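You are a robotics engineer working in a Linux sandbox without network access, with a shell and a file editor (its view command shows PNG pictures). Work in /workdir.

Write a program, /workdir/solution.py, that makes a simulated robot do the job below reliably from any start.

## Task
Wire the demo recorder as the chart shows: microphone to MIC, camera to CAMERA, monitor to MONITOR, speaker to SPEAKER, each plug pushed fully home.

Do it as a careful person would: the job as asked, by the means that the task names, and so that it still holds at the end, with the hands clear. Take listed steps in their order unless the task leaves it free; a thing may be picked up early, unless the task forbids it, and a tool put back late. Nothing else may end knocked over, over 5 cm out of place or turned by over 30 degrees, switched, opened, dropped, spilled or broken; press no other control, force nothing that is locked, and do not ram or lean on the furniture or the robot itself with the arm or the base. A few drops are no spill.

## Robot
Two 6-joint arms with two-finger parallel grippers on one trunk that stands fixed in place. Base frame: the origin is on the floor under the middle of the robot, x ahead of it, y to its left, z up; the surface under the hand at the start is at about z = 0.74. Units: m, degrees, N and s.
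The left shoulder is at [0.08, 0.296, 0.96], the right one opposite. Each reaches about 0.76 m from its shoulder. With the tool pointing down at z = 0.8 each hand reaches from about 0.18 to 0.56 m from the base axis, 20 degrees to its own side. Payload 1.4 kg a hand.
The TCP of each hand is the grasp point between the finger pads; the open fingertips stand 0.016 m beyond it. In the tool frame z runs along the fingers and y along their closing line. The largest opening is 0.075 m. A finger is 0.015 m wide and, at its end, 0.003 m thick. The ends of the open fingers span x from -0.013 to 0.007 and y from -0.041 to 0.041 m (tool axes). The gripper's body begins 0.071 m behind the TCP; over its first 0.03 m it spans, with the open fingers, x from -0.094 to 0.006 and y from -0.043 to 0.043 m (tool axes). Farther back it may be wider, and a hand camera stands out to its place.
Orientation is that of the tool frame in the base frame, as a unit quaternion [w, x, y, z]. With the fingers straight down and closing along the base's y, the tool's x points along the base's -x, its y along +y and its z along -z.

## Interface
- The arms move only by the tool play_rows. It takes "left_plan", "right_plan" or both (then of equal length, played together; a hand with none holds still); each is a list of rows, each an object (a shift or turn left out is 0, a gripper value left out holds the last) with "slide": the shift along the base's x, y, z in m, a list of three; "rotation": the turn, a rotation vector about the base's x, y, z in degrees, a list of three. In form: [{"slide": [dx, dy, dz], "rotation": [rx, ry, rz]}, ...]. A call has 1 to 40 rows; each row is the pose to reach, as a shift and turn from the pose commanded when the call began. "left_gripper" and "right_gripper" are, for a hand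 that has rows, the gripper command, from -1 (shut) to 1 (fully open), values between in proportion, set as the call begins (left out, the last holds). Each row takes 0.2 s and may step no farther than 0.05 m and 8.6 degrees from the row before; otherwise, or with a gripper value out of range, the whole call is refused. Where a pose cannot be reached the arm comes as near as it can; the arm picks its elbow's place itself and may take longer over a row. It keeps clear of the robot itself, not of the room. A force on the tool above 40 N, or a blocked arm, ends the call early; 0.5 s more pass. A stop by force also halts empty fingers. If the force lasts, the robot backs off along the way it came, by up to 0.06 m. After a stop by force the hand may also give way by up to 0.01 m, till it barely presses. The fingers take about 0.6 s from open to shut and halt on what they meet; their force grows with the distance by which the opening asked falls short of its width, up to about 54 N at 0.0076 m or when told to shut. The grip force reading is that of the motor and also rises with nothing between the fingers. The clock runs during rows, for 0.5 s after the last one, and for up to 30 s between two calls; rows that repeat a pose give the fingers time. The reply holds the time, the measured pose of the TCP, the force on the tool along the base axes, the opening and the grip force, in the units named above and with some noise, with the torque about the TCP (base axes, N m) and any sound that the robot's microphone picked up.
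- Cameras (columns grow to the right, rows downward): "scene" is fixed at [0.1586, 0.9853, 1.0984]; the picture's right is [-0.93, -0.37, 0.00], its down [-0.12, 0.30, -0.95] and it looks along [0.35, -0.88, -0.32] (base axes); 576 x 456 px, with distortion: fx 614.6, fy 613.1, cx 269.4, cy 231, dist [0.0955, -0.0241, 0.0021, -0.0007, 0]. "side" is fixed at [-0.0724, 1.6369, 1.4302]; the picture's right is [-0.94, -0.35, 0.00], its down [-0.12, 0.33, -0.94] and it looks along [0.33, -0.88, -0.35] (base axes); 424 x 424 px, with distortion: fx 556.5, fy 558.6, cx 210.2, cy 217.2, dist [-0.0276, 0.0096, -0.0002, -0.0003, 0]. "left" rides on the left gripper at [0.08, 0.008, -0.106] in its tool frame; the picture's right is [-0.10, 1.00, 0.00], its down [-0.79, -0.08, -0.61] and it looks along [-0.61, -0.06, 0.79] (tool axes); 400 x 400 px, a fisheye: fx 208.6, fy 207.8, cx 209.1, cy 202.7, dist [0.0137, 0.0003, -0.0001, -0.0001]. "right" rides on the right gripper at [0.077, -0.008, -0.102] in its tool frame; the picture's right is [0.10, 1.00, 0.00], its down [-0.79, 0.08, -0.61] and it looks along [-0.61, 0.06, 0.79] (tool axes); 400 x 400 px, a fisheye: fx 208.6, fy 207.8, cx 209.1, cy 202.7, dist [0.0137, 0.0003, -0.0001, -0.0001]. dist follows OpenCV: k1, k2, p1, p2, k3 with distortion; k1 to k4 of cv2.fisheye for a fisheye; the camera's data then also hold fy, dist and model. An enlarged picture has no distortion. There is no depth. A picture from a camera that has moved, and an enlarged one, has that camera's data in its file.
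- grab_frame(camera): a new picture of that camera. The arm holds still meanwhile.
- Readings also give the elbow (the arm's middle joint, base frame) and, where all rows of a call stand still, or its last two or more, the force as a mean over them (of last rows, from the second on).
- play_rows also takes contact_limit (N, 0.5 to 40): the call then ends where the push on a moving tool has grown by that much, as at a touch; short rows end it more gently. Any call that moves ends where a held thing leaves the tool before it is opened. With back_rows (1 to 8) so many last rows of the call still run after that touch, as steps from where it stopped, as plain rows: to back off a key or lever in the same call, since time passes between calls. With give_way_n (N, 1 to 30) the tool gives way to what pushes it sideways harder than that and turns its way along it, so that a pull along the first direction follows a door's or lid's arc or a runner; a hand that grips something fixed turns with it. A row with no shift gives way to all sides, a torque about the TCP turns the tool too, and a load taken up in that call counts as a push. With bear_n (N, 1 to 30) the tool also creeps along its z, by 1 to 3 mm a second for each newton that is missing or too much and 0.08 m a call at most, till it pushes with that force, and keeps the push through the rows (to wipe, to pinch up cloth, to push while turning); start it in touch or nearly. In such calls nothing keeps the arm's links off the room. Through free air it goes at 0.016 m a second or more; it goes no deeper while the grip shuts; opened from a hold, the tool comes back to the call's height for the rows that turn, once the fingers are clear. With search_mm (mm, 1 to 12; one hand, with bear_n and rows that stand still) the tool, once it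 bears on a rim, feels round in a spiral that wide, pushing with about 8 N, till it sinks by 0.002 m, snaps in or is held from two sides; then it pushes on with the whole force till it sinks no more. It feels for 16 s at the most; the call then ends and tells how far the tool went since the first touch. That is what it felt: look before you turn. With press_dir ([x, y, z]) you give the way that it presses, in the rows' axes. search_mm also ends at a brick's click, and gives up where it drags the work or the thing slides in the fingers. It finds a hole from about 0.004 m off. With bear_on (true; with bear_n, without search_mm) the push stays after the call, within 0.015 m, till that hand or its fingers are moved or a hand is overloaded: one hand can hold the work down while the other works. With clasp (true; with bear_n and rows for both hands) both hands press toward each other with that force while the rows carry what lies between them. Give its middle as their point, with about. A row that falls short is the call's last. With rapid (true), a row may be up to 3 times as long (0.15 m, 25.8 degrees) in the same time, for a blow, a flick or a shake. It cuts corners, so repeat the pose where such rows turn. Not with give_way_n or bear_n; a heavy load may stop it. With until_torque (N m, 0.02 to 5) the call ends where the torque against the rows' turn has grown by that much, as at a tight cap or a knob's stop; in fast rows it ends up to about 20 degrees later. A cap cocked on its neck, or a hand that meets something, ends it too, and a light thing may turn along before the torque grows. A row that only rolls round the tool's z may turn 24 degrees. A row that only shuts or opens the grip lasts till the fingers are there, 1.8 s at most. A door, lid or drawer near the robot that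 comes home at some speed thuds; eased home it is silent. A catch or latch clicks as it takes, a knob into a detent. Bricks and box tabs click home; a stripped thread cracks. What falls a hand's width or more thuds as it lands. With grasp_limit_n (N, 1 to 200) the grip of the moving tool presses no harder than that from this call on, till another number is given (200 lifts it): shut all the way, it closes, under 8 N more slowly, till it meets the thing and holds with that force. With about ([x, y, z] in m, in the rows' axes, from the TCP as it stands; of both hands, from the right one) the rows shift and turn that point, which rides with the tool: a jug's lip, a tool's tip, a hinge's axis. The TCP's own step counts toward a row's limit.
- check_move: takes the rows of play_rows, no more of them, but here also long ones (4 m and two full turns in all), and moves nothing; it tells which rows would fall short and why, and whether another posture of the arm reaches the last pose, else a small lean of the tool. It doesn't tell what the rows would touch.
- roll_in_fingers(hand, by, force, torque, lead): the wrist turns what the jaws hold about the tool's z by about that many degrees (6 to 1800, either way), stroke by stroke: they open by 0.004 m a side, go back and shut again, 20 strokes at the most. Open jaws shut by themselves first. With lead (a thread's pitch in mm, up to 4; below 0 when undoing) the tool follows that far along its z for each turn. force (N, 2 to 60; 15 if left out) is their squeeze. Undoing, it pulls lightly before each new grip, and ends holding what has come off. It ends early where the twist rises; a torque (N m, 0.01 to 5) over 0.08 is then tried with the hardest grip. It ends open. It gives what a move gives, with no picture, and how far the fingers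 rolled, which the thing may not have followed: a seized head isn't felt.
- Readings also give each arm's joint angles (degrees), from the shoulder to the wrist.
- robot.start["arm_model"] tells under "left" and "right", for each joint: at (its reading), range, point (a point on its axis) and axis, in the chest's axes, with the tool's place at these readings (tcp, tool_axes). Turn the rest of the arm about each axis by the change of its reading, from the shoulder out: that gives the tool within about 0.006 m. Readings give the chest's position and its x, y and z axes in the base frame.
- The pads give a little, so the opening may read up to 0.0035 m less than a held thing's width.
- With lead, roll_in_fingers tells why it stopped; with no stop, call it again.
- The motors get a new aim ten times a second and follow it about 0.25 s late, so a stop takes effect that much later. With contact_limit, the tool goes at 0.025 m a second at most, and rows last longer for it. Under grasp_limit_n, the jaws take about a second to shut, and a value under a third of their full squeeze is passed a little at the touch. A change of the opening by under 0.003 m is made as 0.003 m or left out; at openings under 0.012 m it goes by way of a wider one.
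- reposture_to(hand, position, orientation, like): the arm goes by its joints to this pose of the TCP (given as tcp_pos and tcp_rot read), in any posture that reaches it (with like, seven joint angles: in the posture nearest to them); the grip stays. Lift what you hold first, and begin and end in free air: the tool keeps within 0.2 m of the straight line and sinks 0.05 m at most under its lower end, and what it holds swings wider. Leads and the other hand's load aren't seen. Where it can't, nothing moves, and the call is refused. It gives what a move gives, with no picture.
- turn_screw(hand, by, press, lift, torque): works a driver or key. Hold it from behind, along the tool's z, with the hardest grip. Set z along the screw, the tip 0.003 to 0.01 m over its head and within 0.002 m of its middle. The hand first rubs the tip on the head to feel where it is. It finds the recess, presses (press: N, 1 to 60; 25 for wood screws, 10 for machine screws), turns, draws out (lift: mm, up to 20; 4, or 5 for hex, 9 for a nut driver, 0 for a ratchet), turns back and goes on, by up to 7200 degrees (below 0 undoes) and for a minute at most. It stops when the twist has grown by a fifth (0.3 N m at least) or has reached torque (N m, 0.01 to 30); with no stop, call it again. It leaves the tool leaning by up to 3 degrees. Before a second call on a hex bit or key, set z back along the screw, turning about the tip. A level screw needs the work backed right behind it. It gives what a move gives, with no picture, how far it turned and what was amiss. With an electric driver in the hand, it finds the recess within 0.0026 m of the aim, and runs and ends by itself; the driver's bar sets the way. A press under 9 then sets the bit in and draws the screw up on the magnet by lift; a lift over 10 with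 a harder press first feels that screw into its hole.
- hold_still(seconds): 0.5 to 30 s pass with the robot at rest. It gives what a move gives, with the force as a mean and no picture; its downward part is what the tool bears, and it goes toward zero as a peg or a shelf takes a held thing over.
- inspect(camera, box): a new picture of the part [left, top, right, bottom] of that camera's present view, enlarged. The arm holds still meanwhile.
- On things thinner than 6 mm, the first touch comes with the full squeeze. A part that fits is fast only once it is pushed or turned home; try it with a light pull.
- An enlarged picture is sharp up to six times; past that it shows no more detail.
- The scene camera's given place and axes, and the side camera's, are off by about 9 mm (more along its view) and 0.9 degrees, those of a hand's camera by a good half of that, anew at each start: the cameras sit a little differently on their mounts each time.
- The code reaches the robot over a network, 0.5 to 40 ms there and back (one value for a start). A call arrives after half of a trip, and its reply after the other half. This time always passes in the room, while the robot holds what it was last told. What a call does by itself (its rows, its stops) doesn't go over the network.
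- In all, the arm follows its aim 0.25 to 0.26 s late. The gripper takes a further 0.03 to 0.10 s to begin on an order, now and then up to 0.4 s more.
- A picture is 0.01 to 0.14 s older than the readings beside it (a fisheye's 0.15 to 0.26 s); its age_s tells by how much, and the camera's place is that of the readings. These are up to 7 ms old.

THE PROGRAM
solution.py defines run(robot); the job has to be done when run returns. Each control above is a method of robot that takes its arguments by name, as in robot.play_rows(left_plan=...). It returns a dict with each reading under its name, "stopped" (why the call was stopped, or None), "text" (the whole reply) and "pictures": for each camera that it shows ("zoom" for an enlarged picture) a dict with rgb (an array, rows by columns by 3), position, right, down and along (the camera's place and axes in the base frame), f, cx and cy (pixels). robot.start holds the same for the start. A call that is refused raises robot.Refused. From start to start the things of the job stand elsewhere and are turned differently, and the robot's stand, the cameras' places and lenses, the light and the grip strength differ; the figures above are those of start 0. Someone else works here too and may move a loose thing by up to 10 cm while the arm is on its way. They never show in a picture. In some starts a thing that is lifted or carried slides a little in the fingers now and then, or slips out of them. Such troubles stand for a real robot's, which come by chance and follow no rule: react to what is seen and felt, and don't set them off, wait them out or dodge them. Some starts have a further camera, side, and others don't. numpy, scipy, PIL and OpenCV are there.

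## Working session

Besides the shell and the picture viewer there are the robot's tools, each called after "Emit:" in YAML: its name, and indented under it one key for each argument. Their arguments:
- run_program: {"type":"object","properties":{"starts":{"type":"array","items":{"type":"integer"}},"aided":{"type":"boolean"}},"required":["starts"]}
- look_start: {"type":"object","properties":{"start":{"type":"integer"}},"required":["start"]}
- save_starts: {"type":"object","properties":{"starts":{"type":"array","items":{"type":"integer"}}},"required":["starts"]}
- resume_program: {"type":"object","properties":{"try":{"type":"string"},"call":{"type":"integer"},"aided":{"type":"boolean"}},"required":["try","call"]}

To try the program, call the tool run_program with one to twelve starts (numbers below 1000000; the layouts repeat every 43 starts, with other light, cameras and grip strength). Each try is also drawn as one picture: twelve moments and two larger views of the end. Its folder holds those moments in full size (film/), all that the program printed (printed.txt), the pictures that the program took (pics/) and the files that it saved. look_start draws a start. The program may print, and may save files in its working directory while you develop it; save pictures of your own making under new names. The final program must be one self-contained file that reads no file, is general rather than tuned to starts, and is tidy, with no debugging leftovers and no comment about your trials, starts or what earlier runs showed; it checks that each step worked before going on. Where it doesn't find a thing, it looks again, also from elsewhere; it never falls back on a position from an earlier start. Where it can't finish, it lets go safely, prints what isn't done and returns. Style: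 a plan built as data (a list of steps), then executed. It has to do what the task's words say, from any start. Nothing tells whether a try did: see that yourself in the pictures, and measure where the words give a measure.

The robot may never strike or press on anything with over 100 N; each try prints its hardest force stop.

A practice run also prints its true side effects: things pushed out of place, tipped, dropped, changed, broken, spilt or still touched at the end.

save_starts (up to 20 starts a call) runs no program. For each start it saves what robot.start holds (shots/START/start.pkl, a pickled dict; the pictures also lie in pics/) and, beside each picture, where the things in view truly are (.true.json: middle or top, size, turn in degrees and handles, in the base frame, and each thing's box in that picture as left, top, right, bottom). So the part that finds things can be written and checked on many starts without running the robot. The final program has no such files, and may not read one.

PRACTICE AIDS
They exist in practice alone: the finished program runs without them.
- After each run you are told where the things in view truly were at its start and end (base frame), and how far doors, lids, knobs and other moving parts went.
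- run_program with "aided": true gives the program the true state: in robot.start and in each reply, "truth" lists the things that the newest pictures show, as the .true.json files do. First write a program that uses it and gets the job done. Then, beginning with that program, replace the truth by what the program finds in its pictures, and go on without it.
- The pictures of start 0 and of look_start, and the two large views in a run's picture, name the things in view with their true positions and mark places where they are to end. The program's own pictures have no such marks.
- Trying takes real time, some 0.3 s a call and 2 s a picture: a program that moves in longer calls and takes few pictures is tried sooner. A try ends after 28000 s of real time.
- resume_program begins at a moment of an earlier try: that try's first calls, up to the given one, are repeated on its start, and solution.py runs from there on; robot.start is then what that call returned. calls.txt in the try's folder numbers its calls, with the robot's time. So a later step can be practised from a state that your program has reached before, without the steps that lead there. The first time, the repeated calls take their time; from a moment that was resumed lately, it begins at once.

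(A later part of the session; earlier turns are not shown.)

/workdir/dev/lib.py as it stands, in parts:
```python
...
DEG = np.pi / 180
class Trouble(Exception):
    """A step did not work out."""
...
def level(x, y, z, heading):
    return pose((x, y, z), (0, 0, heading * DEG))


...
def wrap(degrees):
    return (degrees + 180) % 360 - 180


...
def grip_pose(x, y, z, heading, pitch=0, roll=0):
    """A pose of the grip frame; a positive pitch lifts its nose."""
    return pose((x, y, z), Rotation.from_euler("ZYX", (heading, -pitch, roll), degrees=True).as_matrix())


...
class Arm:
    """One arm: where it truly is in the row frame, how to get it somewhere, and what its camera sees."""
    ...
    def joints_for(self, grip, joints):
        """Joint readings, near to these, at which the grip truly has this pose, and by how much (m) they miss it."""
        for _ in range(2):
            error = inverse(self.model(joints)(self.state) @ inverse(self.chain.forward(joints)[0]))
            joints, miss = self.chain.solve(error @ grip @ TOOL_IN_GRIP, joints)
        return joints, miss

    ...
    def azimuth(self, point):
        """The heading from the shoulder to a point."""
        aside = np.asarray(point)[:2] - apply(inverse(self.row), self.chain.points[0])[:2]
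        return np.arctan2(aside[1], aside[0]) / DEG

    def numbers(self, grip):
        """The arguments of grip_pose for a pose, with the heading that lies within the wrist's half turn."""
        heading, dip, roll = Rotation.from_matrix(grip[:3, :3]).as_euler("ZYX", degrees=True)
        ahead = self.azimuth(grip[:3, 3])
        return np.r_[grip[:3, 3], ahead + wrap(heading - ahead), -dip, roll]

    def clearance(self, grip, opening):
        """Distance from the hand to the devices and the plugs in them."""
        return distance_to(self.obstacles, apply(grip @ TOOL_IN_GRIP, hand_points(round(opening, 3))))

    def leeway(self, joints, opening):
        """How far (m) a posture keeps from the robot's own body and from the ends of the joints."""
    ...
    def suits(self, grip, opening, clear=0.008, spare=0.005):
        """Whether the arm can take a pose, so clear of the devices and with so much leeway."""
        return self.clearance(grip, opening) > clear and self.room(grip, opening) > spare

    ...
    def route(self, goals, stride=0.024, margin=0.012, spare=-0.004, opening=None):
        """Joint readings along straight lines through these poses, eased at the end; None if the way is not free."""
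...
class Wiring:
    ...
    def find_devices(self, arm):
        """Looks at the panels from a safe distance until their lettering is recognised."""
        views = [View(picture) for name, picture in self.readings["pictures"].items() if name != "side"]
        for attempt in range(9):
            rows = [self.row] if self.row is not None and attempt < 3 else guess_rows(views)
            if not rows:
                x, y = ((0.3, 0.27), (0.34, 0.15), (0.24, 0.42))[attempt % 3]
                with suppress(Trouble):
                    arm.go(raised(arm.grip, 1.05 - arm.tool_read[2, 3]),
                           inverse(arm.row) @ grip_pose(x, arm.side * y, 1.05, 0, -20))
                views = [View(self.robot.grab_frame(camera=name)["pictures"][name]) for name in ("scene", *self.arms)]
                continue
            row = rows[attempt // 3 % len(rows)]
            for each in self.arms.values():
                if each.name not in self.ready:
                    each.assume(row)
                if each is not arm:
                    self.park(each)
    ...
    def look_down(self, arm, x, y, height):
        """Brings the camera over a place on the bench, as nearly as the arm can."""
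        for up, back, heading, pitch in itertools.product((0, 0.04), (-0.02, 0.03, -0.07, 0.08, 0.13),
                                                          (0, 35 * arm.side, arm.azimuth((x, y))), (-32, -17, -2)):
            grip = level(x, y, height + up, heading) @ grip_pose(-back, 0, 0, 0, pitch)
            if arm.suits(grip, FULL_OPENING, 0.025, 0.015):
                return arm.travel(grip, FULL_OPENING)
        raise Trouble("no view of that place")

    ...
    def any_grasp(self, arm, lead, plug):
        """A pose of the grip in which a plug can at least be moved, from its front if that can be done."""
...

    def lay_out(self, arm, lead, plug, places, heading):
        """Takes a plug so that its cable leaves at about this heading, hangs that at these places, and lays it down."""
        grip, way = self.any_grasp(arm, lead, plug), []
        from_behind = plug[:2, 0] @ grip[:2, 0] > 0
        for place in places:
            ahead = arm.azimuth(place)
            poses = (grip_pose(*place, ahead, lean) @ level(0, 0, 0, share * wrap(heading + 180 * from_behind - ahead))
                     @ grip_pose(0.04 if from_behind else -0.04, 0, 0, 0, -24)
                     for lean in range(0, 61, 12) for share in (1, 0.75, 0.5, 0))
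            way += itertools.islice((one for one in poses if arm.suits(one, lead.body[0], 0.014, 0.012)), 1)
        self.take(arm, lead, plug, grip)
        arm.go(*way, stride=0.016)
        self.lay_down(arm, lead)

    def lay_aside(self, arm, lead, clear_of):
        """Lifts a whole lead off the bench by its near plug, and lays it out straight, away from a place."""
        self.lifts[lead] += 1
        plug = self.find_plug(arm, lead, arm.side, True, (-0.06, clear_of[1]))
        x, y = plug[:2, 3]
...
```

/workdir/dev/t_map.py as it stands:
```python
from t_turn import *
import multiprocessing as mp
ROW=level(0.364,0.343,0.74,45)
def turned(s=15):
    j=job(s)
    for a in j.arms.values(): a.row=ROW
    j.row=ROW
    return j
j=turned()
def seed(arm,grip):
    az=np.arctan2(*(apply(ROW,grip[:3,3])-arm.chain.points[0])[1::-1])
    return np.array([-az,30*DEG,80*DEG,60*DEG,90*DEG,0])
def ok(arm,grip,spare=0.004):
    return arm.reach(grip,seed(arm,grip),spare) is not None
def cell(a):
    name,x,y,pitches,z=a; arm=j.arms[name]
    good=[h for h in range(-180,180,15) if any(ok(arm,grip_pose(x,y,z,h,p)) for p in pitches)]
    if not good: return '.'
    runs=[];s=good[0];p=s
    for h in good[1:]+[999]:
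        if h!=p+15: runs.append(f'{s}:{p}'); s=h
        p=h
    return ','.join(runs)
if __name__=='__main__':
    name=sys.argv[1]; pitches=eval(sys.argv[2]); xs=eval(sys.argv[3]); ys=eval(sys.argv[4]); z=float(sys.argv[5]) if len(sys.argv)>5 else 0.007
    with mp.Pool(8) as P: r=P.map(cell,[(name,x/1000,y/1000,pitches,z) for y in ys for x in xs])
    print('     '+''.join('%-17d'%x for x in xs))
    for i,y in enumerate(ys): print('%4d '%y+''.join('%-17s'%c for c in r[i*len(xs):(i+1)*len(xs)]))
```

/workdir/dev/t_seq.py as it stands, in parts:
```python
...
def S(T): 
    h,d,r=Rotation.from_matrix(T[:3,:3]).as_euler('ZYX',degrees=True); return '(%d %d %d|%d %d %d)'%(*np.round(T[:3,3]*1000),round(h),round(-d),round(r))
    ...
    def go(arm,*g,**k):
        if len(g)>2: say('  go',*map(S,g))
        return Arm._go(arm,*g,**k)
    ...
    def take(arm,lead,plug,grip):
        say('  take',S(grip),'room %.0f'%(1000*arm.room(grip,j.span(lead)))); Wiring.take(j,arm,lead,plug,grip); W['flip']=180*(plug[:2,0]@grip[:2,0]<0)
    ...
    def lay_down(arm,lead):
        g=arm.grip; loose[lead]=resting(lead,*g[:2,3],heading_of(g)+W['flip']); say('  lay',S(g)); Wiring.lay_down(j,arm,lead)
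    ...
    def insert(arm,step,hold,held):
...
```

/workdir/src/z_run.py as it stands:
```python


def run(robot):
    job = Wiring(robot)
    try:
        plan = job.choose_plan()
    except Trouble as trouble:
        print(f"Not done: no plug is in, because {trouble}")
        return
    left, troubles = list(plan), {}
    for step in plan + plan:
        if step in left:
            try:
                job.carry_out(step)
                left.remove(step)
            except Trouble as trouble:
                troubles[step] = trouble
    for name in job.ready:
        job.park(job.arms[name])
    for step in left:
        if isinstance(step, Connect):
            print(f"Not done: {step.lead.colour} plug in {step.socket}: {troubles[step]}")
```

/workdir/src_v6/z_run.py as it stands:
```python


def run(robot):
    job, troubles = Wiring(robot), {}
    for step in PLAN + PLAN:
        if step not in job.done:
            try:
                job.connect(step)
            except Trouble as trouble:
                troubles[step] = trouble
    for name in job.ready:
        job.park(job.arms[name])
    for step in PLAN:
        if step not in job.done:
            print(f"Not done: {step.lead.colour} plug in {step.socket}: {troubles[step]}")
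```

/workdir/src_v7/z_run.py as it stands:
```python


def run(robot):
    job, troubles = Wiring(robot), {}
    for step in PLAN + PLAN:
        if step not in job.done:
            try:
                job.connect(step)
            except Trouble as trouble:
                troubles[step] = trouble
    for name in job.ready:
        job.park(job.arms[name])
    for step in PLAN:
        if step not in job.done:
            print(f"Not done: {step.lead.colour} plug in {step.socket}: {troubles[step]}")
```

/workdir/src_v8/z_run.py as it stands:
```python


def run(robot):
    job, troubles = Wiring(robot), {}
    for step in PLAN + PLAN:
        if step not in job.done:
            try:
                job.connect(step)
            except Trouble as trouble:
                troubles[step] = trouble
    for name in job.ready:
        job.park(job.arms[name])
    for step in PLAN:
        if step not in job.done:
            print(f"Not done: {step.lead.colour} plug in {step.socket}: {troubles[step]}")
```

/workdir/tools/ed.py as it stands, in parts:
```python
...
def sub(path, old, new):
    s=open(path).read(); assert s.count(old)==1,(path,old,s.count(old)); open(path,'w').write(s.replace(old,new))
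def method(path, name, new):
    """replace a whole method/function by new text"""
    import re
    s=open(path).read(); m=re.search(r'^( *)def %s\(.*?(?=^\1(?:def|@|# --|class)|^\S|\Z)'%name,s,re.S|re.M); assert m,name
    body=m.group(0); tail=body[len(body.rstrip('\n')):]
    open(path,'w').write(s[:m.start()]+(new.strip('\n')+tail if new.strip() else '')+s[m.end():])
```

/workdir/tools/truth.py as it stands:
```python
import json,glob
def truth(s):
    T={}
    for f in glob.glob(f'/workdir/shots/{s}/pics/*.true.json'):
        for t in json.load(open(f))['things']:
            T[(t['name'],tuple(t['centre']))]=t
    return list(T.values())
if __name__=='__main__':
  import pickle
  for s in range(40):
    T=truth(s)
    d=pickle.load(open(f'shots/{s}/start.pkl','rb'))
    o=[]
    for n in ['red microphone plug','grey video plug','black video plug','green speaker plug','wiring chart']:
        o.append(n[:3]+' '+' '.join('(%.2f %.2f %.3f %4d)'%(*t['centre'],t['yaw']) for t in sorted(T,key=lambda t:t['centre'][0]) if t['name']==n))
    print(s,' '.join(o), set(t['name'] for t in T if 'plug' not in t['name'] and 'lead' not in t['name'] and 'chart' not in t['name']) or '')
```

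```bash
cd /workdir; cat dev/t_seq.py; cat dev/trace.py; cat tools/build.sh; cat tools/ed.py; cat tools/sum.sh tools/t.sh tools/resume.sh
```

```text
# kinematic dry run of the left-handed plan with perception stubbed
from t_g import *
import lib, replay, glob, time
def put(arm,joints):
    T=arm.chain.forward(joints)[0]; r=arm.readings
    r[arm.name+'_tcp_pos']=T[:3,3]; r[arm.name+'_tcp_rot']=np.roll(Rotation.from_matrix(T[:3,:3]).as_quat(),1)
    q=np.zeros(7); q[arm.chain.used]=joints/DEG; r[arm.name+'_joint angles']=q
def S(T): 
    h,d,r=Rotation.from_matrix(T[:3,:3]).as_euler('ZYX',degrees=True); return '(%d %d %d|%d %d %d)'%(*np.round(T[:3,3]*1000),round(h),round(-d),round(r))
def dry(args):
    s,seed,verbose=args; out=[]
    def say(*a):
        if verbose: out.append(' '.join(map(str,a)))
    j=turned(s); rng=np.random.default_rng(seed); W={'plug':None,'lead':None}
    snaps=sorted(glob.glob('/workdir/runs/03[36]_start*/snap_speaker.pkl'))
    if seed:
        d=pickle.load(open(snaps[seed%len(snaps)],'rb'))
        for n,a in j.arms.items():
            a.state=d['arms'][n]['state'].copy(); a.state[STAND]=np.r_[rng.normal(0,0.005,3),np.array([0,0,rng.normal(0,1)])*DEG]
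            # keep the mean of the tilt out, so that the row stays level with the stand
    def drive(arm,path,touching=False,opening=None,**k):
        put(arm,path[-1])
        if opening is not None: arm.readings[arm.name+'_width']=opening
    Arm.drive=drive
    Arm.locate=lambda *a,**k:True
    Arm.zoom=lambda *a,**k:None; Arm.look=lambda *a,**k:None; Arm.hidden=lambda *a,**k:None; Arm.register=lambda *a,**k:True
    Arm.calibrate_fingertips=lambda a:(say('  tips',S(a.grip)),True)[1]
    Arm.relax=lambda a:None
    def so(arm,o,**k): arm.readings[arm.name+'_width']=o or W['lead'].body[0]-0.0014
    Arm.set_opening=so
    lib.fit_lying=lambda v,l,p,*a,**k:(p,1.0)
    lib.fit_plug=lambda v,l,p,*a,**k:(p,1.0)
    if not hasattr(Arm,'_go'): Arm._go=Arm.go
    def go(arm,*g,**k):
        if len(g)>2: say('  go',*map(S,g))
        return Arm._go(arm,*g,**k)
    Arm.go=go
    if not hasattr(Arm,'_tr'): Arm._tr=Arm.travel
    def travel(arm,g,*a,**k):
        try: return Arm._tr(arm,g,*a,**k)
        except Trouble: out.append('noway %s>%s %s'%(S(arm.grip),S(g),(arm.joints/DEG).round())); raise
    Arm.travel=travel
    P=plugs(s); loose={l:P[l][0] for l in P}
    def find_plug(arm,lead,side,first,usual):
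        W['lead']=lead; p=loose[lead]
        for place in (j.last_seen.get(lead,usual),p[:2,3]): j.look_down(arm,*place,0.1)
        say('  look',S(arm.grip),'at',S(p)); return p
    j.find_plug=find_plug
    def take(arm,lead,plug,grip):
        say('  take',S(grip),'room %.0f'%(1000*arm.room(grip,j.span(lead)))); Wiring.take(j,arm,lead,plug,grip); W['flip']=180*(plug[:2,0]@grip[:2,0]<0)
    j.take=take
    def lay_down(arm,lead):
        g=arm.grip; loose[lead]=resting(lead,*g[:2,3],heading_of(g)+W['flip']); say('  lay',S(g)); Wiring.lay_down(j,arm,lead)
    j.lay_down=lay_down
    def insert(arm,step,hold,held):
        j.carry(arm,step,hold); f=arm.grip; tip=held@tip_of(step.lead); c=socket_pose(step.socket)[:3,3]; o=[]
        for up in (0.01,0):
            for dist in (0.026,0.016,0.006): j.stand_off(arm,tip,c+(-dist,0,up)); o.append('%d'%round(np.arcsin((arm.grip@tip)[2,0])/DEG))
        r=arm.room(pose(c-0.003*AHEAD)@inverse(tip),arm.opening)
        say('  front',S(f),tuple(hold),*o,'room %.1f'%(r*1000))
        if r<0.004: out.append('TIGHT %s %.1f'%(step.socket,r*1000))
        if hold.pitch<-17 : out.append('%s:%d'%(step.socket,hold.pitch))
        W['depth']=step.lead.pin_length-hold.short; j.lodged.add(step)
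        put(arm,arm.joints_for(pose(c+W['depth']*AHEAD)@inverse(tip),arm.joints)[0])
        y=c[1]+(-0.25 if step.track else 0); loose[step.lead]=resting(step.lead,-0.085 if y>-0.1 else -0.12,y,-95)
    j.insert=insert
    def seen(arm,step):
        if Wiring.seen_in_socket(j,arm,step) is None: out.append('UNSEEN')
        say('  check',S(arm.grip)); return socket_pose(step.socket)@pose((W['depth']-step.lead.pin_length-BODY_END,0,0))
    j.seen_in_socket=seen; j.feel=lambda arm,tip:arm.grip@tip
    def press(arm,step,hold,tip,seen_):
        say('  again',tuple(hold),'room %.1f'%(1000*arm.room(arm.grip,j.span(step.lead)))); W['depth']=step.lead.pin_length-hold.short
    j.press_home=press
    def recover(arm,step): raise RuntimeError(sys.exc_info()[1])
    j.recover=recover
    def park(arm): Wiring.park(j,arm); say('  park',arm.name,S(arm.grip)) if abs(arm.tool_read[1,3])>0.38 else out.append('NOPARK')
    j.park=park
    plan=j.choose_plan()
    for step in plan:
        nm=getattr(step,'socket','fetch '+step.lead.colour); say(nm); t=time.process_time()
        try: j.carry_out(step)
        except (RuntimeError,Trouble) as e:
            import traceback; c=e.__context__ or e
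            out.append('FAIL %s %s %s'%(nm,e,'/'.join(f.name for f in traceback.extract_tb(c.__traceback__)[1:])))
            if isinstance(step,Fetch): loose[step.lead]=resting(step.lead,*step.place,90)
            else: j.plugged.add(step.lead); loose[step.lead]=resting(step.lead,-0.1,socket_pose(step.socket)[1,3]-0.25,-95)
            arm=j.arms[step.hand]; put(arm,arm.joints_for(arm.nearest(-0.12,-0.1,0.15,0,-20),arm.chain.facing(apply(ROW,(-0.12,-0.1,0.15))))[0])
        say('  cpu %.0f'%(time.process_time()-t))
    for a in j.arms.values(): j.park(a)
    return '%d/%d '%(s,seed)+('\n' if verbose else '; ').join(out)
if __name__=='__main__':
    if len(sys.argv)>2: print(dry((int(sys.argv[1]),int(sys.argv[2]),True)))
    else:
        [print(dry((s,k,False)),flush=True) for k in range(*eval(sys.argv[1])) for s in (10,15,39)]


# ======================= development tracing (not part of the final program)
import pickle, time, os, traceback, functools as _ft
np.set_printoptions(suppress=True, linewidth=200, precision=1)
_LOG = open('trace.txt', 'w'); KEEP = []; _R = {}
def say(*a): print('%4d' % len(_R['r'].log), *a, file=_LOG, flush=True)
def show(T): return 'None' if T is None else '(%.1f %.1f %.1f | %.1f %.1f %.1f)' % (*T[:3, 3] * 1000, *Rotation.from_matrix(T[:3, :3]).as_euler('ZYX', degrees=True))
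def g6(d): return d * [1e3, 1e3, 1e3, 57.3, 57.3, 57.3]
class Recorder:
    def __init__(self, robot, offset=0):
        self._r = robot; self.start = robot.start; self.Refused = robot.Refused; self.log = [None] * offset
    def __getattr__(self, name):
        f = getattr(self._r, name)
        def call(**k):
            r = f(**k); self.log.append((name, k, {a: b for a, b in r.items() if a != 'pictures'}))
            odd = [l for l in r.get('text', '').split('\n') if l and not l.startswith(('clock', 'left_', 'right_', 'chest')) and 'joints allow' not in l and not l.startswith('stops so far')]
            if odd and name not in ('grab_frame', 'inspect', 'check_move'): say('   [%s]' % name, ' | '.join(odd))
            return r
        return call
def keep(tag, view, **k):
    d = dict(view.__dict__); d['rgb'] = cv2.imencode('.jpg', np.uint8(view.rgb), [cv2.IMWRITE_JPEG_QUALITY, 97, cv2.IMWRITE_JPEG_SAMPLING_FACTOR, cv2.IMWRITE_JPEG_SAMPLING_FACTOR_444])[1]
    if 'hidden' in k: k['hidden'] = np.packbits(k['hidden'])
    KEEP.append(dict(tag=tag, call=len(_R['r'].log), view=d, **k)); return len(KEEP) - 1
def wrap_(owner, name, after=None, before=None):
    f = owner[name] if isinstance(owner, dict) else getattr(owner, name)
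    @_ft.wraps(f)
    def g(*a, **k):
        _R.setdefault('stack', []).append(name)
        try:
            c = before(*a, **k) if before else None
            r = f(*a, **k)
            if after: after(r, c, *a, **k)
            return r
        except Trouble as t:
            if not getattr(t, 'said', 0): say('!!', '/'.join(_R['stack']), t); t.said = 1
            raise
        finally: _R['stack'].pop()
    if isinstance(owner, dict): owner[name] = g
    else: setattr(owner, name, g)
def caller(): return _R['stack'][-2] if len(_R['stack']) > 1 else ''
def _fit(r, c, view, lead, guess, spread, hidden, *a, **k):
    i = keep(caller(), view, P=r[0], guess=guess, lead=lead.colour, hidden=hidden, spread=spread)
    say('  fit#%d' % i, caller(), show(r[0]), 'q %.2f' % r[1], 'rel', show(inverse(guess) @ r[0]))
def _spot(r, c, view, lead, hidden):
    i = keep('spot', view, P=r[0][1] if r else None, lead=lead.colour, hidden=hidden); say('  spot#%d' % i, [('%.2f' % s, '%.0f %.0f %.0f' % (*P[:2, 3] * 1000, heading_of(P))) for s, P in r])
def _reg(r, c, arm, view, *a, **k):
    d = g6(gap(arm.grip, c))
    if not r and caller() not in ('survey', 'take', 'crossed') or caller() in ('find_devices', 'calibrate') or r and k.get('bent') and caller() != 'grip_under_load': say('  reg#%d' % keep('reg', view, hidden=arm.hidden(view, 0.0)), caller(), r, d)
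def scene(tag='scene'):
    keep(tag, View(_R['r'].grab_frame(camera='scene')['pictures']['scene']))
def snap(job, name):
    d = dict(job.__dict__); d.pop('robot'); d['calls'] = len(_R['r'].log)
    d['arms'] = {n: {k: (dict(v.__dict__) if k == 'chain' else v) for k, v in a.__dict__.items() if k != 'robot'} for n, a in job.arms.items()}
    d['done'] = list(_R.get('done', [])); d['plugged'] = [l.colour for l in job.plugged]; d['lodged'] = [s.socket for s in job.lodged]; d['lifts'] = {k.colour: v for k, v in job.lifts.items()}; d['last_seen'] = {k.colour: v for k, v in job.last_seen.items()}
    if not os.path.exists(f'snap_{name}.pkl'): pickle.dump(d, open(f'snap_{name}.pkl', 'wb'))
def restore(job, path):
    d = pickle.load(open(path, 'rb')); _R['r'].log = [None] * d.pop('calls')
    for n, v in d['arms'].items():
        c = Chain.__new__(Chain); c.__dict__.update(v['chain']); v['chain'] = c
        a = Arm.__new__(Arm); a.__dict__.update(v); a.robot = _R['r']; d['arms'][n] = a
    _R['done'] = d.pop('done'); PLAN = [s for s in (LEFT_HANDED_PLAN if d['row'][1, 0] > 0.4 else TWO_HANDED_PLAN) if isinstance(s, Connect)]; d['plugged'] = {s.lead for s in PLAN if s.lead.colour in d['plugged']}; d['lodged'] = {s for s in PLAN if s.socket in d['lodged']}; d['last_seen'] = {s.lead: d['last_seen'][s.lead.colour] for s in PLAN if s.lead.colour in d['last_seen']}
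    d['lifts'] = Counter({s.lead: d.get('lifts', {}).get(s.lead.colour, 0) for s in PLAN})
    d.setdefault('cramped', False); d.setdefault('tipping', globals().get('TIP', 1)); job.__dict__.update(d); job.robot = _R['r']
G = globals()
wrap_(G, 'fit_plug', _fit); wrap_(G, 'spot_plugs', _spot)
wrap_(G, 'guess_rows', lambda r, c, v: say('  rows', [show(x) for x in r]))
wrap_(Arm, 'register', _reg, lambda arm, *a, **k: arm.grip)
wrap_(Arm, 'calibrate_fingertips', lambda r, c, arm: say('  tips', r, g6(arm.state[MOUNT])))
for n in ('go', 'travel', 'grip_under_load'): wrap_(Arm, n)
wrap_(Wiring, 'tip_over', lambda r, c, job, arm, *a: (say(' tipped', show(arm.grip)), keep('tipped', arm.look())))
for n in ('find_devices', 'identify', 'survey', 'look_down', 'insert', 'carry', 'lay_down', 'let_go', 'park', 'push_again', 'connect', 'fetch', 'stand_off'): wrap_(Wiring, n)
wrap_(Wiring, 'see_hold', lambda r, c, *a: say(' hold', show(r)))
wrap_(Wiring, 'measure_hold')
wrap_(Wiring, 'crossed', lambda r, c, *a: say(' crossed', r))
wrap_(Wiring, 'in_the_way', lambda r, c, *a: say(' in the way', r))
wrap_(Wiring, 'lay_aside', lambda r, c, job, arm, lead, p: (say(' laid aside', show(arm.grip)), job.survey(arm, lead, (-0.05, arm.side * 0.45), 0.17)))
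wrap_(Wiring, 'seen_in_socket', lambda r, c, *a: say(' in socket', show(r)))
wrap_(Wiring, 'calibrate', lambda r, c, job, arm: (say('calibrated', arm.name, 'row', show(job.row)), snap(job, 'cal_' + arm.name)))
def nm(step): return getattr(step, 'socket', 'fetch_' + step.lead.colour)
wrap_(Wiring, 'carry_out', lambda r, c, job, step: (say('DONE' if isinstance(step, Connect) else 'FETCHED', nm(step)), _R.setdefault('done', []).append(nm(step))), lambda job, step: (say('== step', nm(step)), snap(job, nm(step))))
wrap_(Wiring, 'choose_hold', lambda r, c, job, arm, step, depth, opening: say(' use', r, 'room %.1f' % (1000 * arm.room(socket_pose(step.socket) @ pose(depth * AHEAD) @ inverse(held_in(r) @ tip_of(step.lead)), opening))))
wrap_(Wiring, 'lay_out', lambda r, c, job, arm, *a: (say(' laid out', show(arm.grip)), scene()))
wrap_(Wiring, 'find_plug', lambda r, c, *a: say(' plug', show(r)))
wrap_(Wiring, 'take', lambda r, c, job, arm, lead, plug, grip: say(' took at', show(grip), 'w %.1f' % (arm.opening * 1000)))
wrap_(Wiring, 'turn_round', lambda r, c, job, arm, *a: say(' laid', show(arm.grip)))
wrap_(Wiring, 'recover', None, lambda job, arm, step: (say(' recover w %.1f' % (arm.opening * 1000)), keep('recover', arm.look())))
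wrap_(Wiring, 'push', lambda r, c, job, arm, tip, seen, places, forces: _R.update(push='F %.0f f %s w %.1f' % (np.max(forces), arm.reading('force').round(), arm.opening * 1000) + (' from %s' % ((seen[:3, 3] - places[0]) * 1000) if caller() == 'touch' else '')))
wrap_(Wiring, 'feel', lambda r, c, *a: say('  ' + caller(), show(r), _R.pop('push', '')))
for n in ('enter', 'press_home', 'touch'): wrap_(Wiring, n)
RESUME = globals().get('RESUME')
_choose = Wiring.choose_plan
def _plan(self):
    plan = (LEFT_HANDED_PLAN if self.row[1, 0] > 0.4 else TWO_HANDED_PLAN) if RESUME else _choose(self)
    say('plan of', len(plan))
    return [s for s in plan if nm(s) not in _R.get('done', [])][:globals().get('STEPS', 99)]
Wiring.choose_plan = _plan
_init = Wiring.__init__
def _new(self, robot):
    if RESUME: restore(self, RESUME)
    else: _init(self, robot)
    _R['job'] = self
Wiring.__init__ = _new
_run = run
def run(robot):
    _R['r'] = robot = Recorder(robot); t0 = time.time()
    try: _run(robot)
    except Exception: traceback.print_exc(file=_LOG); raise
    finally:
        say('real %.0f s cpu %.0f s' % (time.time() - t0, time.process_time()))
        pickle.dump(KEEP, open('keep.pkl', 'wb')); pickle.dump(robot.log, open('log.pkl', 'wb'))
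#!/bin/bash
# build.sh [extra files]: concatenate src parts (+ extras) into solution.py and dev/lib.py
cd /workdir; cat src/[a-y]_*.py > dev/lib.py; cat dev/lib.py "$@" > solution.py; python3 -c "import ast;ast.parse(open('solution.py').read())"
A,B,C,D,J,Z=['/workdir/src/'+n for n in('a_geometry.py','b_panels.py','c_arm.py','d_plugs.py','e_job.py','z_run.py')]
T='/workdir/dev/trace.py'
def sub(path, old, new):
    s=open(path).read(); assert s.count(old)==1,(path,old,s.count(old)); open(path,'w').write(s.replace(old,new))
def method(path, name, new):
    """replace a whole method/function by new text"""
    import re
    s=open(path).read(); m=re.search(r'^( *)def %s\(.*?(?=^\1(?:def|@|# --|class)|^\S|\Z)'%name,s,re.S|re.M); assert m,name
    body=m.group(0); tail=body[len(body.rstrip('\n')):]
    open(path,'w').write(s[:m.start()]+(new.strip('\n')+tail if new.strip() else '')+s[m.end():])
#!/bin/bash
# sum.sh RUN: per start, troubles and notable events
for d in /workdir/runs/$1_start*; do s=${d##*start}; echo "== $s (L$((s%43))) $(grep -c DONE $d/trace.txt)/8 $(grep real $d/trace.txt | cut -c1-24) $(cat $d/printed.txt | cut -c1-90 | head -3 | tr '\n' ';')"
awk '/== step/{st=$4} /!!/{m=$0; sub(/.*!! [^ ]* /,"",m); n=split($3,p,"/"); k=st":"p[n]":"substr(m,1,32); if(!(k in c))o[++i]=k; c[k]++} /laid aside/{k=st":ASIDE"; if(!(k in c))o[++i]=k; c[k]++} /tipped/{k=st":TIP"; if(!(k in c))o[++i]=k; c[k]++} /thud/{k=st":THUD"; if(!(k in c))o[++i]=k; c[k]++} / laid \(/{t[st]++; if(t[st]>1||st~/^[a-z]/){k=st":turn"; if(!(k in c))o[++i]=k; c[k]++}} /Traceback/{print "TRACEBACK"} END{for(j=1;j<=i;j++) if(o[j]!~/press_home|follow/) printf "%s%s; ", o[j], (c[o[j]]>1?" x"c[o[j]]:""); if(i)print ""}' $d/trace.txt; done
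#!/bin/bash
# t.sh RUN [from-call] [to-call]: short trace
f=$(ls -d /workdir/runs/$1 /workdir/runs/$1* 2>/dev/null | sort | head -1)/trace.txt
awk -v a=${2:-0} -v b=${3:-99999} '$1+0>=a && $1+0<=b && $1 ~ /^[0-9]+$/' $f | grep -v "identify (" | grep -v " reg \[" | grep -v "calibrate True" | grep -v "take False\|survey False" | sed 's/ rows F/ F/; s/read \[[^]]*\]//; s/  */ /g; s/the commanded pose is now the measured one//; s/the left arm was stopped://; s/the right arm was stopped://' | cut -c1-${W:-150}
#!/bin/bash
# resume.sh RUN SNAP : build a dev solution that resumes from that snapshot; prints the call number
cd /workdir; d=$(ls -d runs/$1* | head -1); echo "RESUME='/workdir/$d/snap_$2.pkl'" > dev/_resume.py
tools/build.sh src/z_run.py dev/_resume.py dev/trace.py
python3 -c "import pickle,sys;sys.path.insert(0,'dev');print('$d',pickle.load(open('$d/snap_$2.pkl','rb'))['calls'])"
```

```bash
cd /workdir/dev; cat t_g.py; OMP_NUM_THREADS=1 python3 t_seq.py 10 0
```

```text
from t_map import *
from truth import truth
L={'red':RED,'grey':GREY,'black':BLACK,'green':GREEN}
def plugs(s):
    out={}
    for t in truth(s):
        if 'plug' in t['name']:
            lead=L[t['name'].split()[0]]; h=wrap(t['yaw']+45)
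            c=apply(inverse(ROW),t['centre']); P=level(*c,h)@pose((-(lead.pin_length-0.01)/2,0,0))
            out.setdefault(lead,[]).append(P)
    return {l:sorted(v,key=lambda P:P[0,3]) for l,v in out.items()}
if __name__=='__main__':
  for s in (10,15,39):
    for lead,Ps in plugs(s).items():
        print(s,lead.colour,[show(P)[:-10] for P in Ps])
        for name in ('left','right'):
            if name=='right' and lead in(RED,GREY): continue
            arm=j.arms[name]; P=Ps[0]; found=[]
            for along in (0.012,0,-0.006,-0.014):
              for pitch in (-45,-32,-24,-17,-12,0,6,12,17,22):
                for roll in (0,12,-12):
                  sk=[k for k in (0,7,-7,14,-14,21,-21,32,-32,45,-45) if (lambda g: ok(arm,g,0.003) and arm.clearance(g,lead.body[0]+0.016)>0.004)(on_bench(grip_pose(*apply(P,(along,0,0))[:2],0,heading_of(P)+180+k,pitch,roll),lead.body[0]+0.016))]
                  if sk: found.append((abs(sk[0])+2*abs(roll)+abs(along)*500+2*max(0,pitch),along,pitch,roll,sk[0]))
            print('     ',name,[f[1:] for f in sorted(found)[:5]])
10/0   park right (-620 -501 210|-65 -32 0)
  tips (-130 20 70|0 -32 0)
fetch red
  park right (-623 -503 210|-65 -32 0)
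  look (-65 276 100|0 -32 0) at (-85 276 7|-177 0 0)
  take (-85 276 5|48 -45 0) room 24
  go (-54 311 140|-62 -24 0) (30 316 230|-90 -24 0) (22 312 367|-54 -18 25) (-72 299 361|-27 -10 20) (-38 21 359|-85 -6 17) (-129 -273 284|-89 -1 5) (-130 -200 210|-90 -24 0) (-130 -120 110|-90 -24 0) (-130 -20 40|-90 -24 0)
  lay (-130 -20 40|-90 -24 0)
  look (-110 -20 100|0 -32 0) at (-130 -20 7|90 0 0)
  cpu 2
microphone
  park right (-623 -503 210|-65 -32 0)
  look (-110 -20 100|0 -32 0) at (-130 -20 7|90 0 0)
  take (-130 -20 4|-90 -24 0) room 41
  lay (-120 -30 34|-160 -24 0)
  look (-100 -30 100|0 -32 0) at (-120 -30 7|20 0 0)
  take (-121 -30 5|20 -22 0) room 70
  go (-47 0 85|57 -32 0) (-47 255 85|95 -32 0) (-47 255 85|30 -25 0) (-70 230 60|0 -43 0)
  front (-70 230 60|0 -43 0) (-22, 0.002, 0.011) -6 0 0 -12 0 0 room 14.1
microphone:-22
  check (-60 255 95|0 -18 0)
  check (-60 255 95|0 -18 0)
  again (-15, 0.009, 0) room 8.5
  check (-60 255 95|0 -18 0)
  cpu 1
MIC
  park right (-623 -503 210|-65 -32 0)
  look (-65 5 100|0 -32 0) at (-85 5 7|-95 0 0)
  take (-84 13 5|-95 -15 0) room 46
  front (-100 59 60|0 -39 0) (-15, 0.009, 0) 0 0 0 0 0 0 room 8.4
  check (-75 84 95|0 -18 0)
  cpu 0
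fetch grey
  park right (-623 -503 210|-65 -32 0)
  look (-7 340 100|35 -32 0) at (-24 329 6|-162 0 0)
  take (-24 329 3|32 -32 0) room 31
  go (6 363 140|-61 -24 0) (10 363 230|-61 -24 0) (21 364 369|-51 -21 26) (-74 348 362|-21 -12 22) (-38 28 359|-85 -7 17) (-129 -313 284|-89 0 5) (-130 -240 210|-90 -24 0) (-130 -160 110|-90 -24 0) (-130 -60 40|-90 -24 0)
FAIL fetch grey the way is not free fetch/lay_out/go/go
  cpu 1
camera
  park right (-623 -503 210|-65 -32 0)
  look (-110 -100 100|0 -32 0) at (-130 -100 6|90 0 0)
  take (-130 -100 4|-90 -24 0) room 97
  lay (-120 -70 34|-160 -24 0)
  look (-100 -70 100|0 -32 0) at (-120 -70 6|20 0 0)
  take (-128 -73 5|20 -15 0) room 90
  go (-75 -43 150|47 -25 0) (-75 166 150|94 -25 0) (-75 166 100|30 -30 0) (-100 141 60|0 -47 0)
  front (-100 141 60|0 -47 0) (-15, 0.009, 0) -12 0 0 -6 0 0 room 7.6
  check (-60 166 95|0 -34 0)
  cpu 1
CAMERA
  park right (-623 -503 210|-65 -32 0)
  look (-65 -84 100|0 -32 0) at (-85 -84 6|-95 0 0)
  take (-84 -78 6|-95 0 0) room 97
  front (-100 3 60|0 -30 0) (0, 0.007, 0) 0 0 0 0 0 0 room 34.9
  check (-75 28 95|0 -18 0)
  cpu 0
fetch black
  park left (-54 375 210|-25 -32 0)
  tips (-110 -200 80|0 -8 0)
  park left (-54 375 210|-25 -32 0)
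  look (-134 -426 100|0 -2 0) at (-54 -426 6|-175 0 0)
  take (-54 -426 7|5 10 0) room 40
  go (-34 -415 117|-20 12 3) (-70 -415 207|-20 12 2) (-48 -418 315|-21 36 4) (-140 -415 327|-20 12 1) (-140 -361 327|-20 12 4) (-130 -307 277|-19 11 7) (-134 -236 195|-18 -1 8) (-137 -156 103|-18 -13 6) (-137 -56 33|-18 -14 7)
  lay (-137 -56 33|-18 -14 7)
  look (-117 -56 100|0 -2 0) at (-137 -56 6|162 0 0)
  cpu 3
MONITOR
  park right (-623 -503 210|-65 -32 0)
  look (-117 -56 100|0 -32 0) at (-137 -56 6|162 0 0)
  take (-137 -56 4|-18 -24 0) room 32
  lay (-110 -80 34|-170 -24 0)
  look (-90 -80 100|0 -32 0) at (-110 -80 6|10 0 0)
  take (-116 -81 6|10 0 0) room 73
  front (-100 -53 60|0 -30 0) (0, 0.007, 0) 0 0 0 0 0 0 room 74.4
  check (-75 -28 95|0 -18 0)
  cpu 1
monitor
  park right (-623 -503 210|-65 -32 0)
  look (-100 -278 100|0 -32 0) at (-120 -278 6|-95 0 0)
  take (-119 -272 6|-95 0 0) room 146
  front (-100 -191 60|0 -30 0) (0, 0.007, 0) 0 0 0 0 0 0 room 153.6
  check (-75 -166 95|0 -18 0)
  cpu 0
SPEAKER
  park right (-623 -503 210|-65 -32 0)
  look (-55 -357 100|-71 -2 0) at (-45 -385 6|-170 0 0)
  take (-45 -385 7|-22 10 0) room 44
  lay (-120 -260 37|-108 10 0)
  look (-100 -260 100|0 -32 0) at (-120 -260 6|72 0 0)
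  take (-120 -260 4|-108 -24 0) room 91
  lay (-120 -260 34|-180 -24 0)
  look (-100 -260 100|0 -32 0) at (-120 -260 6|0 0 0)
  take (-126 -260 6|0 0 0) room 110
  go (-100 -230 150|29 -10 0) (-100 -84 150|38 -10 0) (-85 -84 100|30 -15 0) (-100 -109 60|0 -30 0)
  front (-100 -109 60|0 -30 0) (0, 0.007, 0) 0 0 0 0 0 0 room 110.4
  check (-75 -84 95|0 -18 0)
  cpu 4
speaker
  park right (-623 -503 210|-65 -32 0)
  look (-104 -323 100|35 -32 0) at (-120 -334 6|-95 0 0)
  take (-119 -328 6|-95 0 0) room 115
noway (-104 -323 100|35 -32 0)>(-119 -328 36|-95 0 0) [ 25.  66.  30.  83.  90. 105.]
FAIL speaker no way leads there connect/take/take/travel/travel
  cpu 1
  park left (-54 375 210|-25 -32 0)
  park right (-623 -503 210|-65 -32 0)
```

```bash
cd /workdir; cat src/a_geometry.py | sed -n 1,213p; cat dev/t_turn.py; sed -n '/def guess_rows/,$p' src/b_panels.py
```

```text
"""Wires the demo recorder: four leads, eight plugs, each pushed home by the nearer arm.

All planning is done in the row frame: its origin lies on the bench under the middle of the recorder's
panel, x points into the devices, y to the left and z up. Lengths are in metres, headings in degrees.
Each arm learns where it truly is in that frame from the lettering on the panels.
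"""
import functools
import itertools
from collections import Counter, namedtuple
from contextlib import suppress

import cv2
import numpy as np
from PIL import Image, ImageDraw, ImageFont
from scipy.spatial.transform import Rotation

BENCH_HEIGHT = 0.74
SOCKET_HEIGHT = 0.04
BENCH_EDGE, BENCH_SIDE = -0.205, 0.6
# Boxes round the devices: their cases, the microphone, camera, monitor and speaker on them, and the chart behind.
FIXTURES = [((0, 0.125), (-0.298, 0.293), (0, 0.069)), ((0.068, 0.12), (0.238, 0.272), (0, 0.26)),
            ((0.052, 0.145), (0.14, 0.192), (0, 0.18)), ((0.055, 0.125), (-0.295, -0.115), (0, 0.15)),
            ((0.15, 0.35), (-0.25, 0.25), (0, 0.28))]
DEG = np.pi / 180


class Trouble(Exception):
    """A step did not work out."""


class Cramped(Trouble):
    """A cable lies where the fingers have to go."""


class Missed(Trouble):
    """The plug is still well held, but has not found its socket."""


# ---------------------------------------------------------------- geometry

def pose(position=(0, 0, 0), turn=(0, 0, 0)):
    """Rigid transform from a position and a rotation vector or matrix."""
    result = np.eye(4)
    turn = np.asarray(turn, float)
    result[:3, :3] = turn if turn.ndim == 2 else cv2.Rodrigues(turn)[0]
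    result[:3, 3] = position
    return result


def inverse(frame):
    return pose(-frame[:3, 3] @ frame[:3, :3], frame[:3, :3].T)


def apply(frame, points):
    return np.asarray(points) @ frame[:3, :3].T + frame[:3, 3]


def gap(goal, now):
    """Shift and rotation vector that lead from one pose to another, in their common axes."""
    return np.r_[goal[:3, 3] - now[:3, 3], Rotation.from_matrix(goal[:3, :3] @ now[:3, :3].T).as_rotvec()]


def level(x, y, z, heading):
    return pose((x, y, z), (0, 0, heading * DEG))


def heading_of(frame):
    return np.arctan2(frame[1, 0], frame[0, 0]) / DEG


def wrap(degrees):
    return (degrees + 180) % 360 - 180


def unit(vectors):
    return vectors / np.linalg.norm(vectors, axis=-1, keepdims=True)


def corners(xs, ys, zs):
    return np.array([(x, y, z) for x in xs for y in ys for z in zs], float)


def distance_to(boxes, points):
    """Least distance from the points to the boxes, below zero inside one."""
    boxes = np.asarray(boxes)
    outside = np.maximum(boxes[..., 0] - points[:, None], points[:, None] - boxes[..., 1])
    return (np.linalg.norm(np.maximum(outside, 0), axis=2) + np.minimum(outside.max(2), 0)).min()


def fit(residual, prior, covariance, start=None, outlier=3.0, rounds=8):
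    """Robust Gauss-Newton fit of whitened residuals under a Gaussian prior: estimate and its covariance."""
    root = np.linalg.cholesky(covariance)
    now = np.zeros(len(prior)) if start is None else np.linalg.solve(root, start - prior)
    for turn in range(rounds):
        error = residual(prior + root @ now)
        slope = np.array([residual(prior + root @ now + 1e-3 * column) - error for column in root.T]).T / 1e-3
        weight = 1 / (1 + (error / max(outlier, 2.5 * np.median(np.abs(error)))) ** 2)
        normal = slope.T @ (weight[:, None] * slope) + np.eye(len(prior))
        step = np.linalg.solve(normal, slope.T @ (weight * error) + now)
        now -= step
        if step @ normal @ step < 0.02:
            break
    return prior + root @ now, root @ np.linalg.inv(normal) @ root.T


class View:
    """A picture with its lens; `read` is the camera's pose as reported, `frame` the best known one."""

    def __init__(self, picture):
        self.rgb = np.asarray(picture["rgb"], np.float32)
        left, _, right = np.linalg.svd(np.array([picture["right"], picture["down"], picture["along"]], float).T)
        self.read = self.frame = pose(picture["position"], left @ right)
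        self.focal = np.array([picture["f"], picture.get("fy", picture["f"])])
        self.centre = np.array([picture["cx"], picture["cy"]]) - 0.5
        self.size = np.array(self.rgb.shape[1::-1])
        self.model = picture.get("model")
        self.dist = picture.get("dist")

    def local(self, points):
        return (np.asarray(points) - self.frame[:3, 3]) @ self.frame[:3, :3]

    def pixels(self, local):
        k = self.dist
        if self.model == "fisheye":
            radius = np.hypot(local[..., 0], local[..., 1]) + 1e-12
            angle = np.arctan2(radius, local[..., 2])
            bent = angle * np.polyval([k[3], k[2], k[1], k[0], 1], np.minimum(angle, 1.6) ** 2)
            flat = local[..., :2] * (bent / radius)[..., None]
        else:
            flat = local[..., :2] / np.maximum(local[..., 2:], 1e-4)
            if self.model:
                flat = flat * np.polyval([k[4], k[1], k[0], 1], np.minimum((flat ** 2).sum(-1), 1))[..., None]
        return flat * self.focal + self.centre

    def project(self, points):
        return self.pixels(self.local(points))

    def sees(self, points, margin=3):
        pixels = self.project(points)
        inside = ((pixels > margin) & (pixels < self.size - 1 - margin)).all(-1)
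        if self.model == "fisheye":
            inside &= np.linalg.norm(pixels - self.size / 2, axis=-1) < 0.52 * self.size[0]
        return inside

    def sample(self, points, image=None):
        pixels = np.float32(self.project(points))
        return cv2.remap(self.rgb if image is None else image, pixels[..., 0], pixels[..., 1], cv2.INTER_LINEAR)

    def cover(self, solids):
        """Mask of the pixels that these convex solids (arrays of corner points) cover."""
        mask = np.zeros(self.rgb.shape[:2], np.uint8)
        for solid in solids:
            local = self.local(solid)
            if self.model != "fisheye":
                local = local[local[:, 2] > 0.005]
            if len(local) > 2:
                outline = cv2.convexHull(np.int32(np.clip(self.pixels(local), -3000, 3000) * 8))
                cv2.fillConvexPoly(mask, outline, 1, shift=3)
        return mask > 0


class Chain:
    """Kinematics of one arm as its motors see it; joint angles in radians."""

    def __init__(self, model, chest):
        self.used = [k for k, axis in enumerate(model["axis"]) if np.any(axis)]
        self.rest = np.array(model["at"])[self.used] * DEG
        self.limits = np.array(model["range"])[self.used] * DEG
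        self.points = apply(chest, model["point"])[self.used]
        self.axes = unit(np.array(model["axis"])[self.used]) @ chest[:3, :3].T
        left, _, right = np.linalg.svd(np.array(model["tool_axes"]).T)
        self.tool = chest @ pose(model["tcp"], left @ right)

    def forward(self, joints):
        """Pose of the tool, and a point on each joint's axis with its direction."""
        frame, points, axes = np.eye(4), [], []
        for point, axis, angle in zip(self.points, self.axes, joints - self.rest):
            points.append(frame[:3, :3] @ point + frame[:3, 3])
            axes.append(frame[:3, :3] @ axis)
            turn = cv2.Rodrigues(axis * angle)[0]
            frame = frame @ pose(point - turn @ point, turn)
        return frame @ self.tool, np.array(points), np.array(axes)

    def facing(self, point):
        """A plain posture that is turned toward a point."""
        (x, y), (x0, y0) = point[:2] - self.points[0, :2], self.tool[:2, 3] - self.points[0, :2]
        turn = np.arctan2(x0 * y - y0 * x, x0 * x + y0 * y)
        return np.r_[self.rest[0] + turn * self.axes[0, 2], self.rest[1:5], 0]

    def solve(self, goal, joints):
        """Joint angles nearest to the goal, and by how much (m) they miss it."""
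        for _ in range(40):
            tool, points, axes = self.forward(joints)
            error = gap(goal, tool) * [1, 1, 1, 0.2, 0.2, 0.2]
            if np.linalg.norm(error) < 2e-5:
                break
            slope = np.vstack([np.cross(axes, tool[:3, 3] - points).T, 0.2 * axes.T])
            step = np.linalg.solve(slope.T @ slope + (2e-5 + error @ error) * np.eye(6), slope.T @ error)
            moved = np.clip(joints + step / max(1, np.abs(step).max() / 0.4), *self.limits.T)
            if np.abs(moved - joints).max() < 2e-5:
                break
            joints = moved
        return joints, np.linalg.norm(error)

    def load(self, joints):
        """Rough torque of gravity on each joint."""
        tool, points, axes = self.forward(joints)
        masses = ((1, points[1:3].mean(0), 1.2), (2, points[2:4].mean(0), 1.0), (3, points[4], 0.4),
                  (4, points[5], 0.35), (5, apply(tool, (-0.035, 0, -0.1)), 0.7))
        torque = np.zeros(6)
        for last, place, mass in masses:
            torque[:last + 1] += 9.81 * mass * np.cross(place - points, axes)[:last + 1, 2]
        return torque
from k import *
class R: pass
def job(s):
    r=R(); r.start=pickle.load(open(f'/workdir/shots/{s}/start.pkl','rb')); return Wiring(r)
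if __name__=='__main__':
  for s in (10,15,39,53,58,82,96,101):
    j=job(s); views=[View(p) for n,p in j.readings['pictures'].items() if n!='side']
    print(s,s%43,[show(x) for x in guess_rows(views)[:2]])
def guess_rows(views):
    """Likely poses of the row frame in the base frame, best first, from the recorder's blue top and red key."""
    step, half = 0.005, 36
    x, y = np.mgrid[-0.15:0.85:step, -0.8:0.8:step]
    plane = np.dstack([x, y, np.full_like(x, BENCH_HEIGHT + 0.069)])
    layers = []
    for view in views:
        red, green, blue = np.log(cv2.GaussianBlur(view.rgb, (0, 0), 0.8) + 12).transpose(2, 0, 1)
        shown = view.sees(plane)
        layers.append([shown * view.sample(plane, np.float32(np.clip(tint, 0, 1)))
                       for tint in ((blue - red - 0.15) / 0.25, (red - np.maximum(green, blue) - 0.45) / 0.3)])
    offsets = np.dstack(np.mgrid[-half:half + 1, -half:half + 1] * step)
    guesses = []
    for heading in range(-75, 76, 3):
        ahead, aside = (offsets @ level(0, 0, 0, heading)[:2, :2] - (0.055, 0)).transpose(2, 0, 1)
        top = (abs(ahead) < 0.055) & (abs(aside) < 0.115)
        rim = (abs(ahead) < 0.085) & (abs(aside) < 0.15) & ~top
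        key = np.uint8((abs(ahead) < 0.015) & (abs(aside + 0.06) < 0.015))
        shape = np.float32(top / top.sum() - rim / rim.sum())
        score = sum(cv2.dilate(np.float32(np.maximum(0, cv2.filter2D(np.float32(blue), -1, shape))
                                          * (1 + cv2.dilate(np.float32(red), key).clip(0))), np.ones((3, 3)))
                    for blue, red in layers)
        score = cv2.GaussianBlur(score, (0, 0), 1.5)
        facing = x * np.cos(heading * DEG) + y * np.sin(heading * DEG)
        score *= (facing > 0.3) & (np.hypot(x, y) < 0.62)
        best = np.unravel_index(score.argmax(), score.shape)
        guesses.append((score[best], x[best], y[best], heading))
    rows = []
    for score, *place, heading in sorted(guesses, reverse=True):
        row = level(*place, BENCH_HEIGHT, heading)
        if score > 0.15 and all(np.linalg.norm(gap(row, other) * [1, 1, 1, 0, 0, 0.2]) > 0.04 for other in rows):
            rows.append(row)
    return rows[:4]
```

```bash
cd /workdir/dev; python3 - <<'E'
import re
s=open('t_seq.py').read()
s=s.replace("""        return Arm._go(arm,*g,**k)
""","""        try: return Arm._go(arm,*g,**k)
        except Trouble: out.append(why(arm,g)); raise
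""")
s=s.replace("def dry(args):","""def why(arm,goals,stride=0.016):
    stops=[arm.numbers(arm.grip)]; q=arm.joints; o=[]
    for goal in map(arm.numbers,goals):
        length=max(np.linalg.norm((goal-stops[-1])[:3]),0.27*DEG*np.linalg.norm((goal-stops[-1])[3:]))
        stops+=list(np.linspace(stops[-1],goal,int(length/stride)+2)[1:])
    for st in stops[1:]:
        g=grip_pose(*st); q,miss=arm.joints_for(g,q); c,l=arm.clearance(g,arm.opening),arm.leeway(q,arm.opening)
        if miss>0.0005 or c<0.012 or l<0: o.append('%s miss %.1f clear %.0f lee %.0f %s'%(S(g),miss*1e3,c*1e3,l*1e3,(q/DEG).round()))
    return 'WHY '+' / '.join(o[:4])
def dry(args):""")
open('t_seq.py','w').write(s)
E
OMP_NUM_THREADS=1 python3 t_seq.py 10 0 | grep -A1 WHY
```

```text
WHY (-10 345 86|-11 -28 0) miss 0.0 clear 12 lee 117 [-75.  15. 120.  41.  88. -41.] / (-9 346 89|-14 -28 0) miss 0.0 clear 9 lee 118 [-75.  15. 120.  42.  87. -44.] / (-8 347 93|-18 -28 0) miss 0.0 clear 8 lee 121 [-75.  14. 119.  43.  87. -47.] / (-6 349 96|-21 -27 0) miss 0.0 clear 9 lee 123 [-75.  14. 119.  44.  86. -51.]
FAIL fetch grey the way is not free fetch/lay_out/go/go
```

```bash
cd /workdir; python3 - <<'E'
import sys; sys.path.insert(0,'tools')
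from ed import *
sub(J,"(0, 35 * arm.side, arm.azimuth((x, y))), (-32, -17, -2)):","(0, 35 * np.sign(y), arm.azimuth((x, y))), (-32, -17, -2)):")
method(J,'lay_out','''
    def lay_out(self, arm, lead, plug, places, heading):
        """Takes a plug so that its cable leaves at about this heading, hangs that at these places, and lays it down."""
        grip, way = self.any_grasp(arm, lead, plug), []
        from_behind = plug[:2, 0] @ grip[:2, 0] > 0
        self.take(arm, lead, plug, grip)
        for place in places:
            ahead = arm.azimuth(place)
            poses = (grip_pose(*place, ahead, lean) @ level(0, 0, 0, share * wrap(heading + 180 * from_behind - ahead))
                     @ grip_pose(0.04 if from_behind else -0.04, 0, 0, 0, -24)
                     for lean in range(0, 61, 12) for share in (1, 0.75, 0.5, 0))
            way += itertools.islice((one for one in poses if arm.suits(one, lead.body[0], 0.014, 0.012)
                                     and arm.route([*way, one], 0.016)), 1)
        if not way or way[-1][2, 3] > 0.12:
            raise Trouble("there is no way to lay the lead out")
        arm.go(*way, stride=0.016)
        self.lay_down(arm, lead)
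''')
sub(J,"grip_pose(x, arm.side * y, 1.05, 0, -20))","grip_pose(x, arm.side * y, 1.05, 0, -8))")
E
tools/build.sh src/z_run.py dev/trace.py; cd dev;  OMP_NUM_THREADS=1 python3 t_seq.py 0,1; OMP_NUM_THREADS=1 python3 t_turn.py
```

```text
10/0 microphone:-22
15/0 microphone:-22
39/0 microphone:-22
10 10 ['(350.0 330.0 740.0 | 45.0 0.0 0.0)', '(355.0 315.0 740.0 | 57.0 0.0 0.0)']
15 15 ['(380.0 300.0 740.0 | 48.0 0.0 0.0)', '(375.0 315.0 740.0 | 36.0 0.0 0.0)']
39 39 ['(385.0 305.0 740.0 | 45.0 0.0 0.0)', '(370.0 325.0 740.0 | 54.0 0.0 0.0)']
53 10 ['(350.0 325.0 740.0 | 51.0 0.0 0.0)', '(355.0 310.0 740.0 | 63.0 0.0 0.0)']
58 15 []
82 39 ['(375.0 355.0 740.0 | 42.0 0.0 0.0)', '(385.0 345.0 740.0 | 54.0 0.0 0.0)']
96 10 ['(390.0 370.0 740.0 | 45.0 0.0 0.0)', '(385.0 380.0 740.0 | 33.0 0.0 0.0)']
101 15 ['(365.0 345.0 740.0 | 45.0 0.0 0.0)', '(370.0 335.0 740.0 | 57.0 0.0 0.0)']
```

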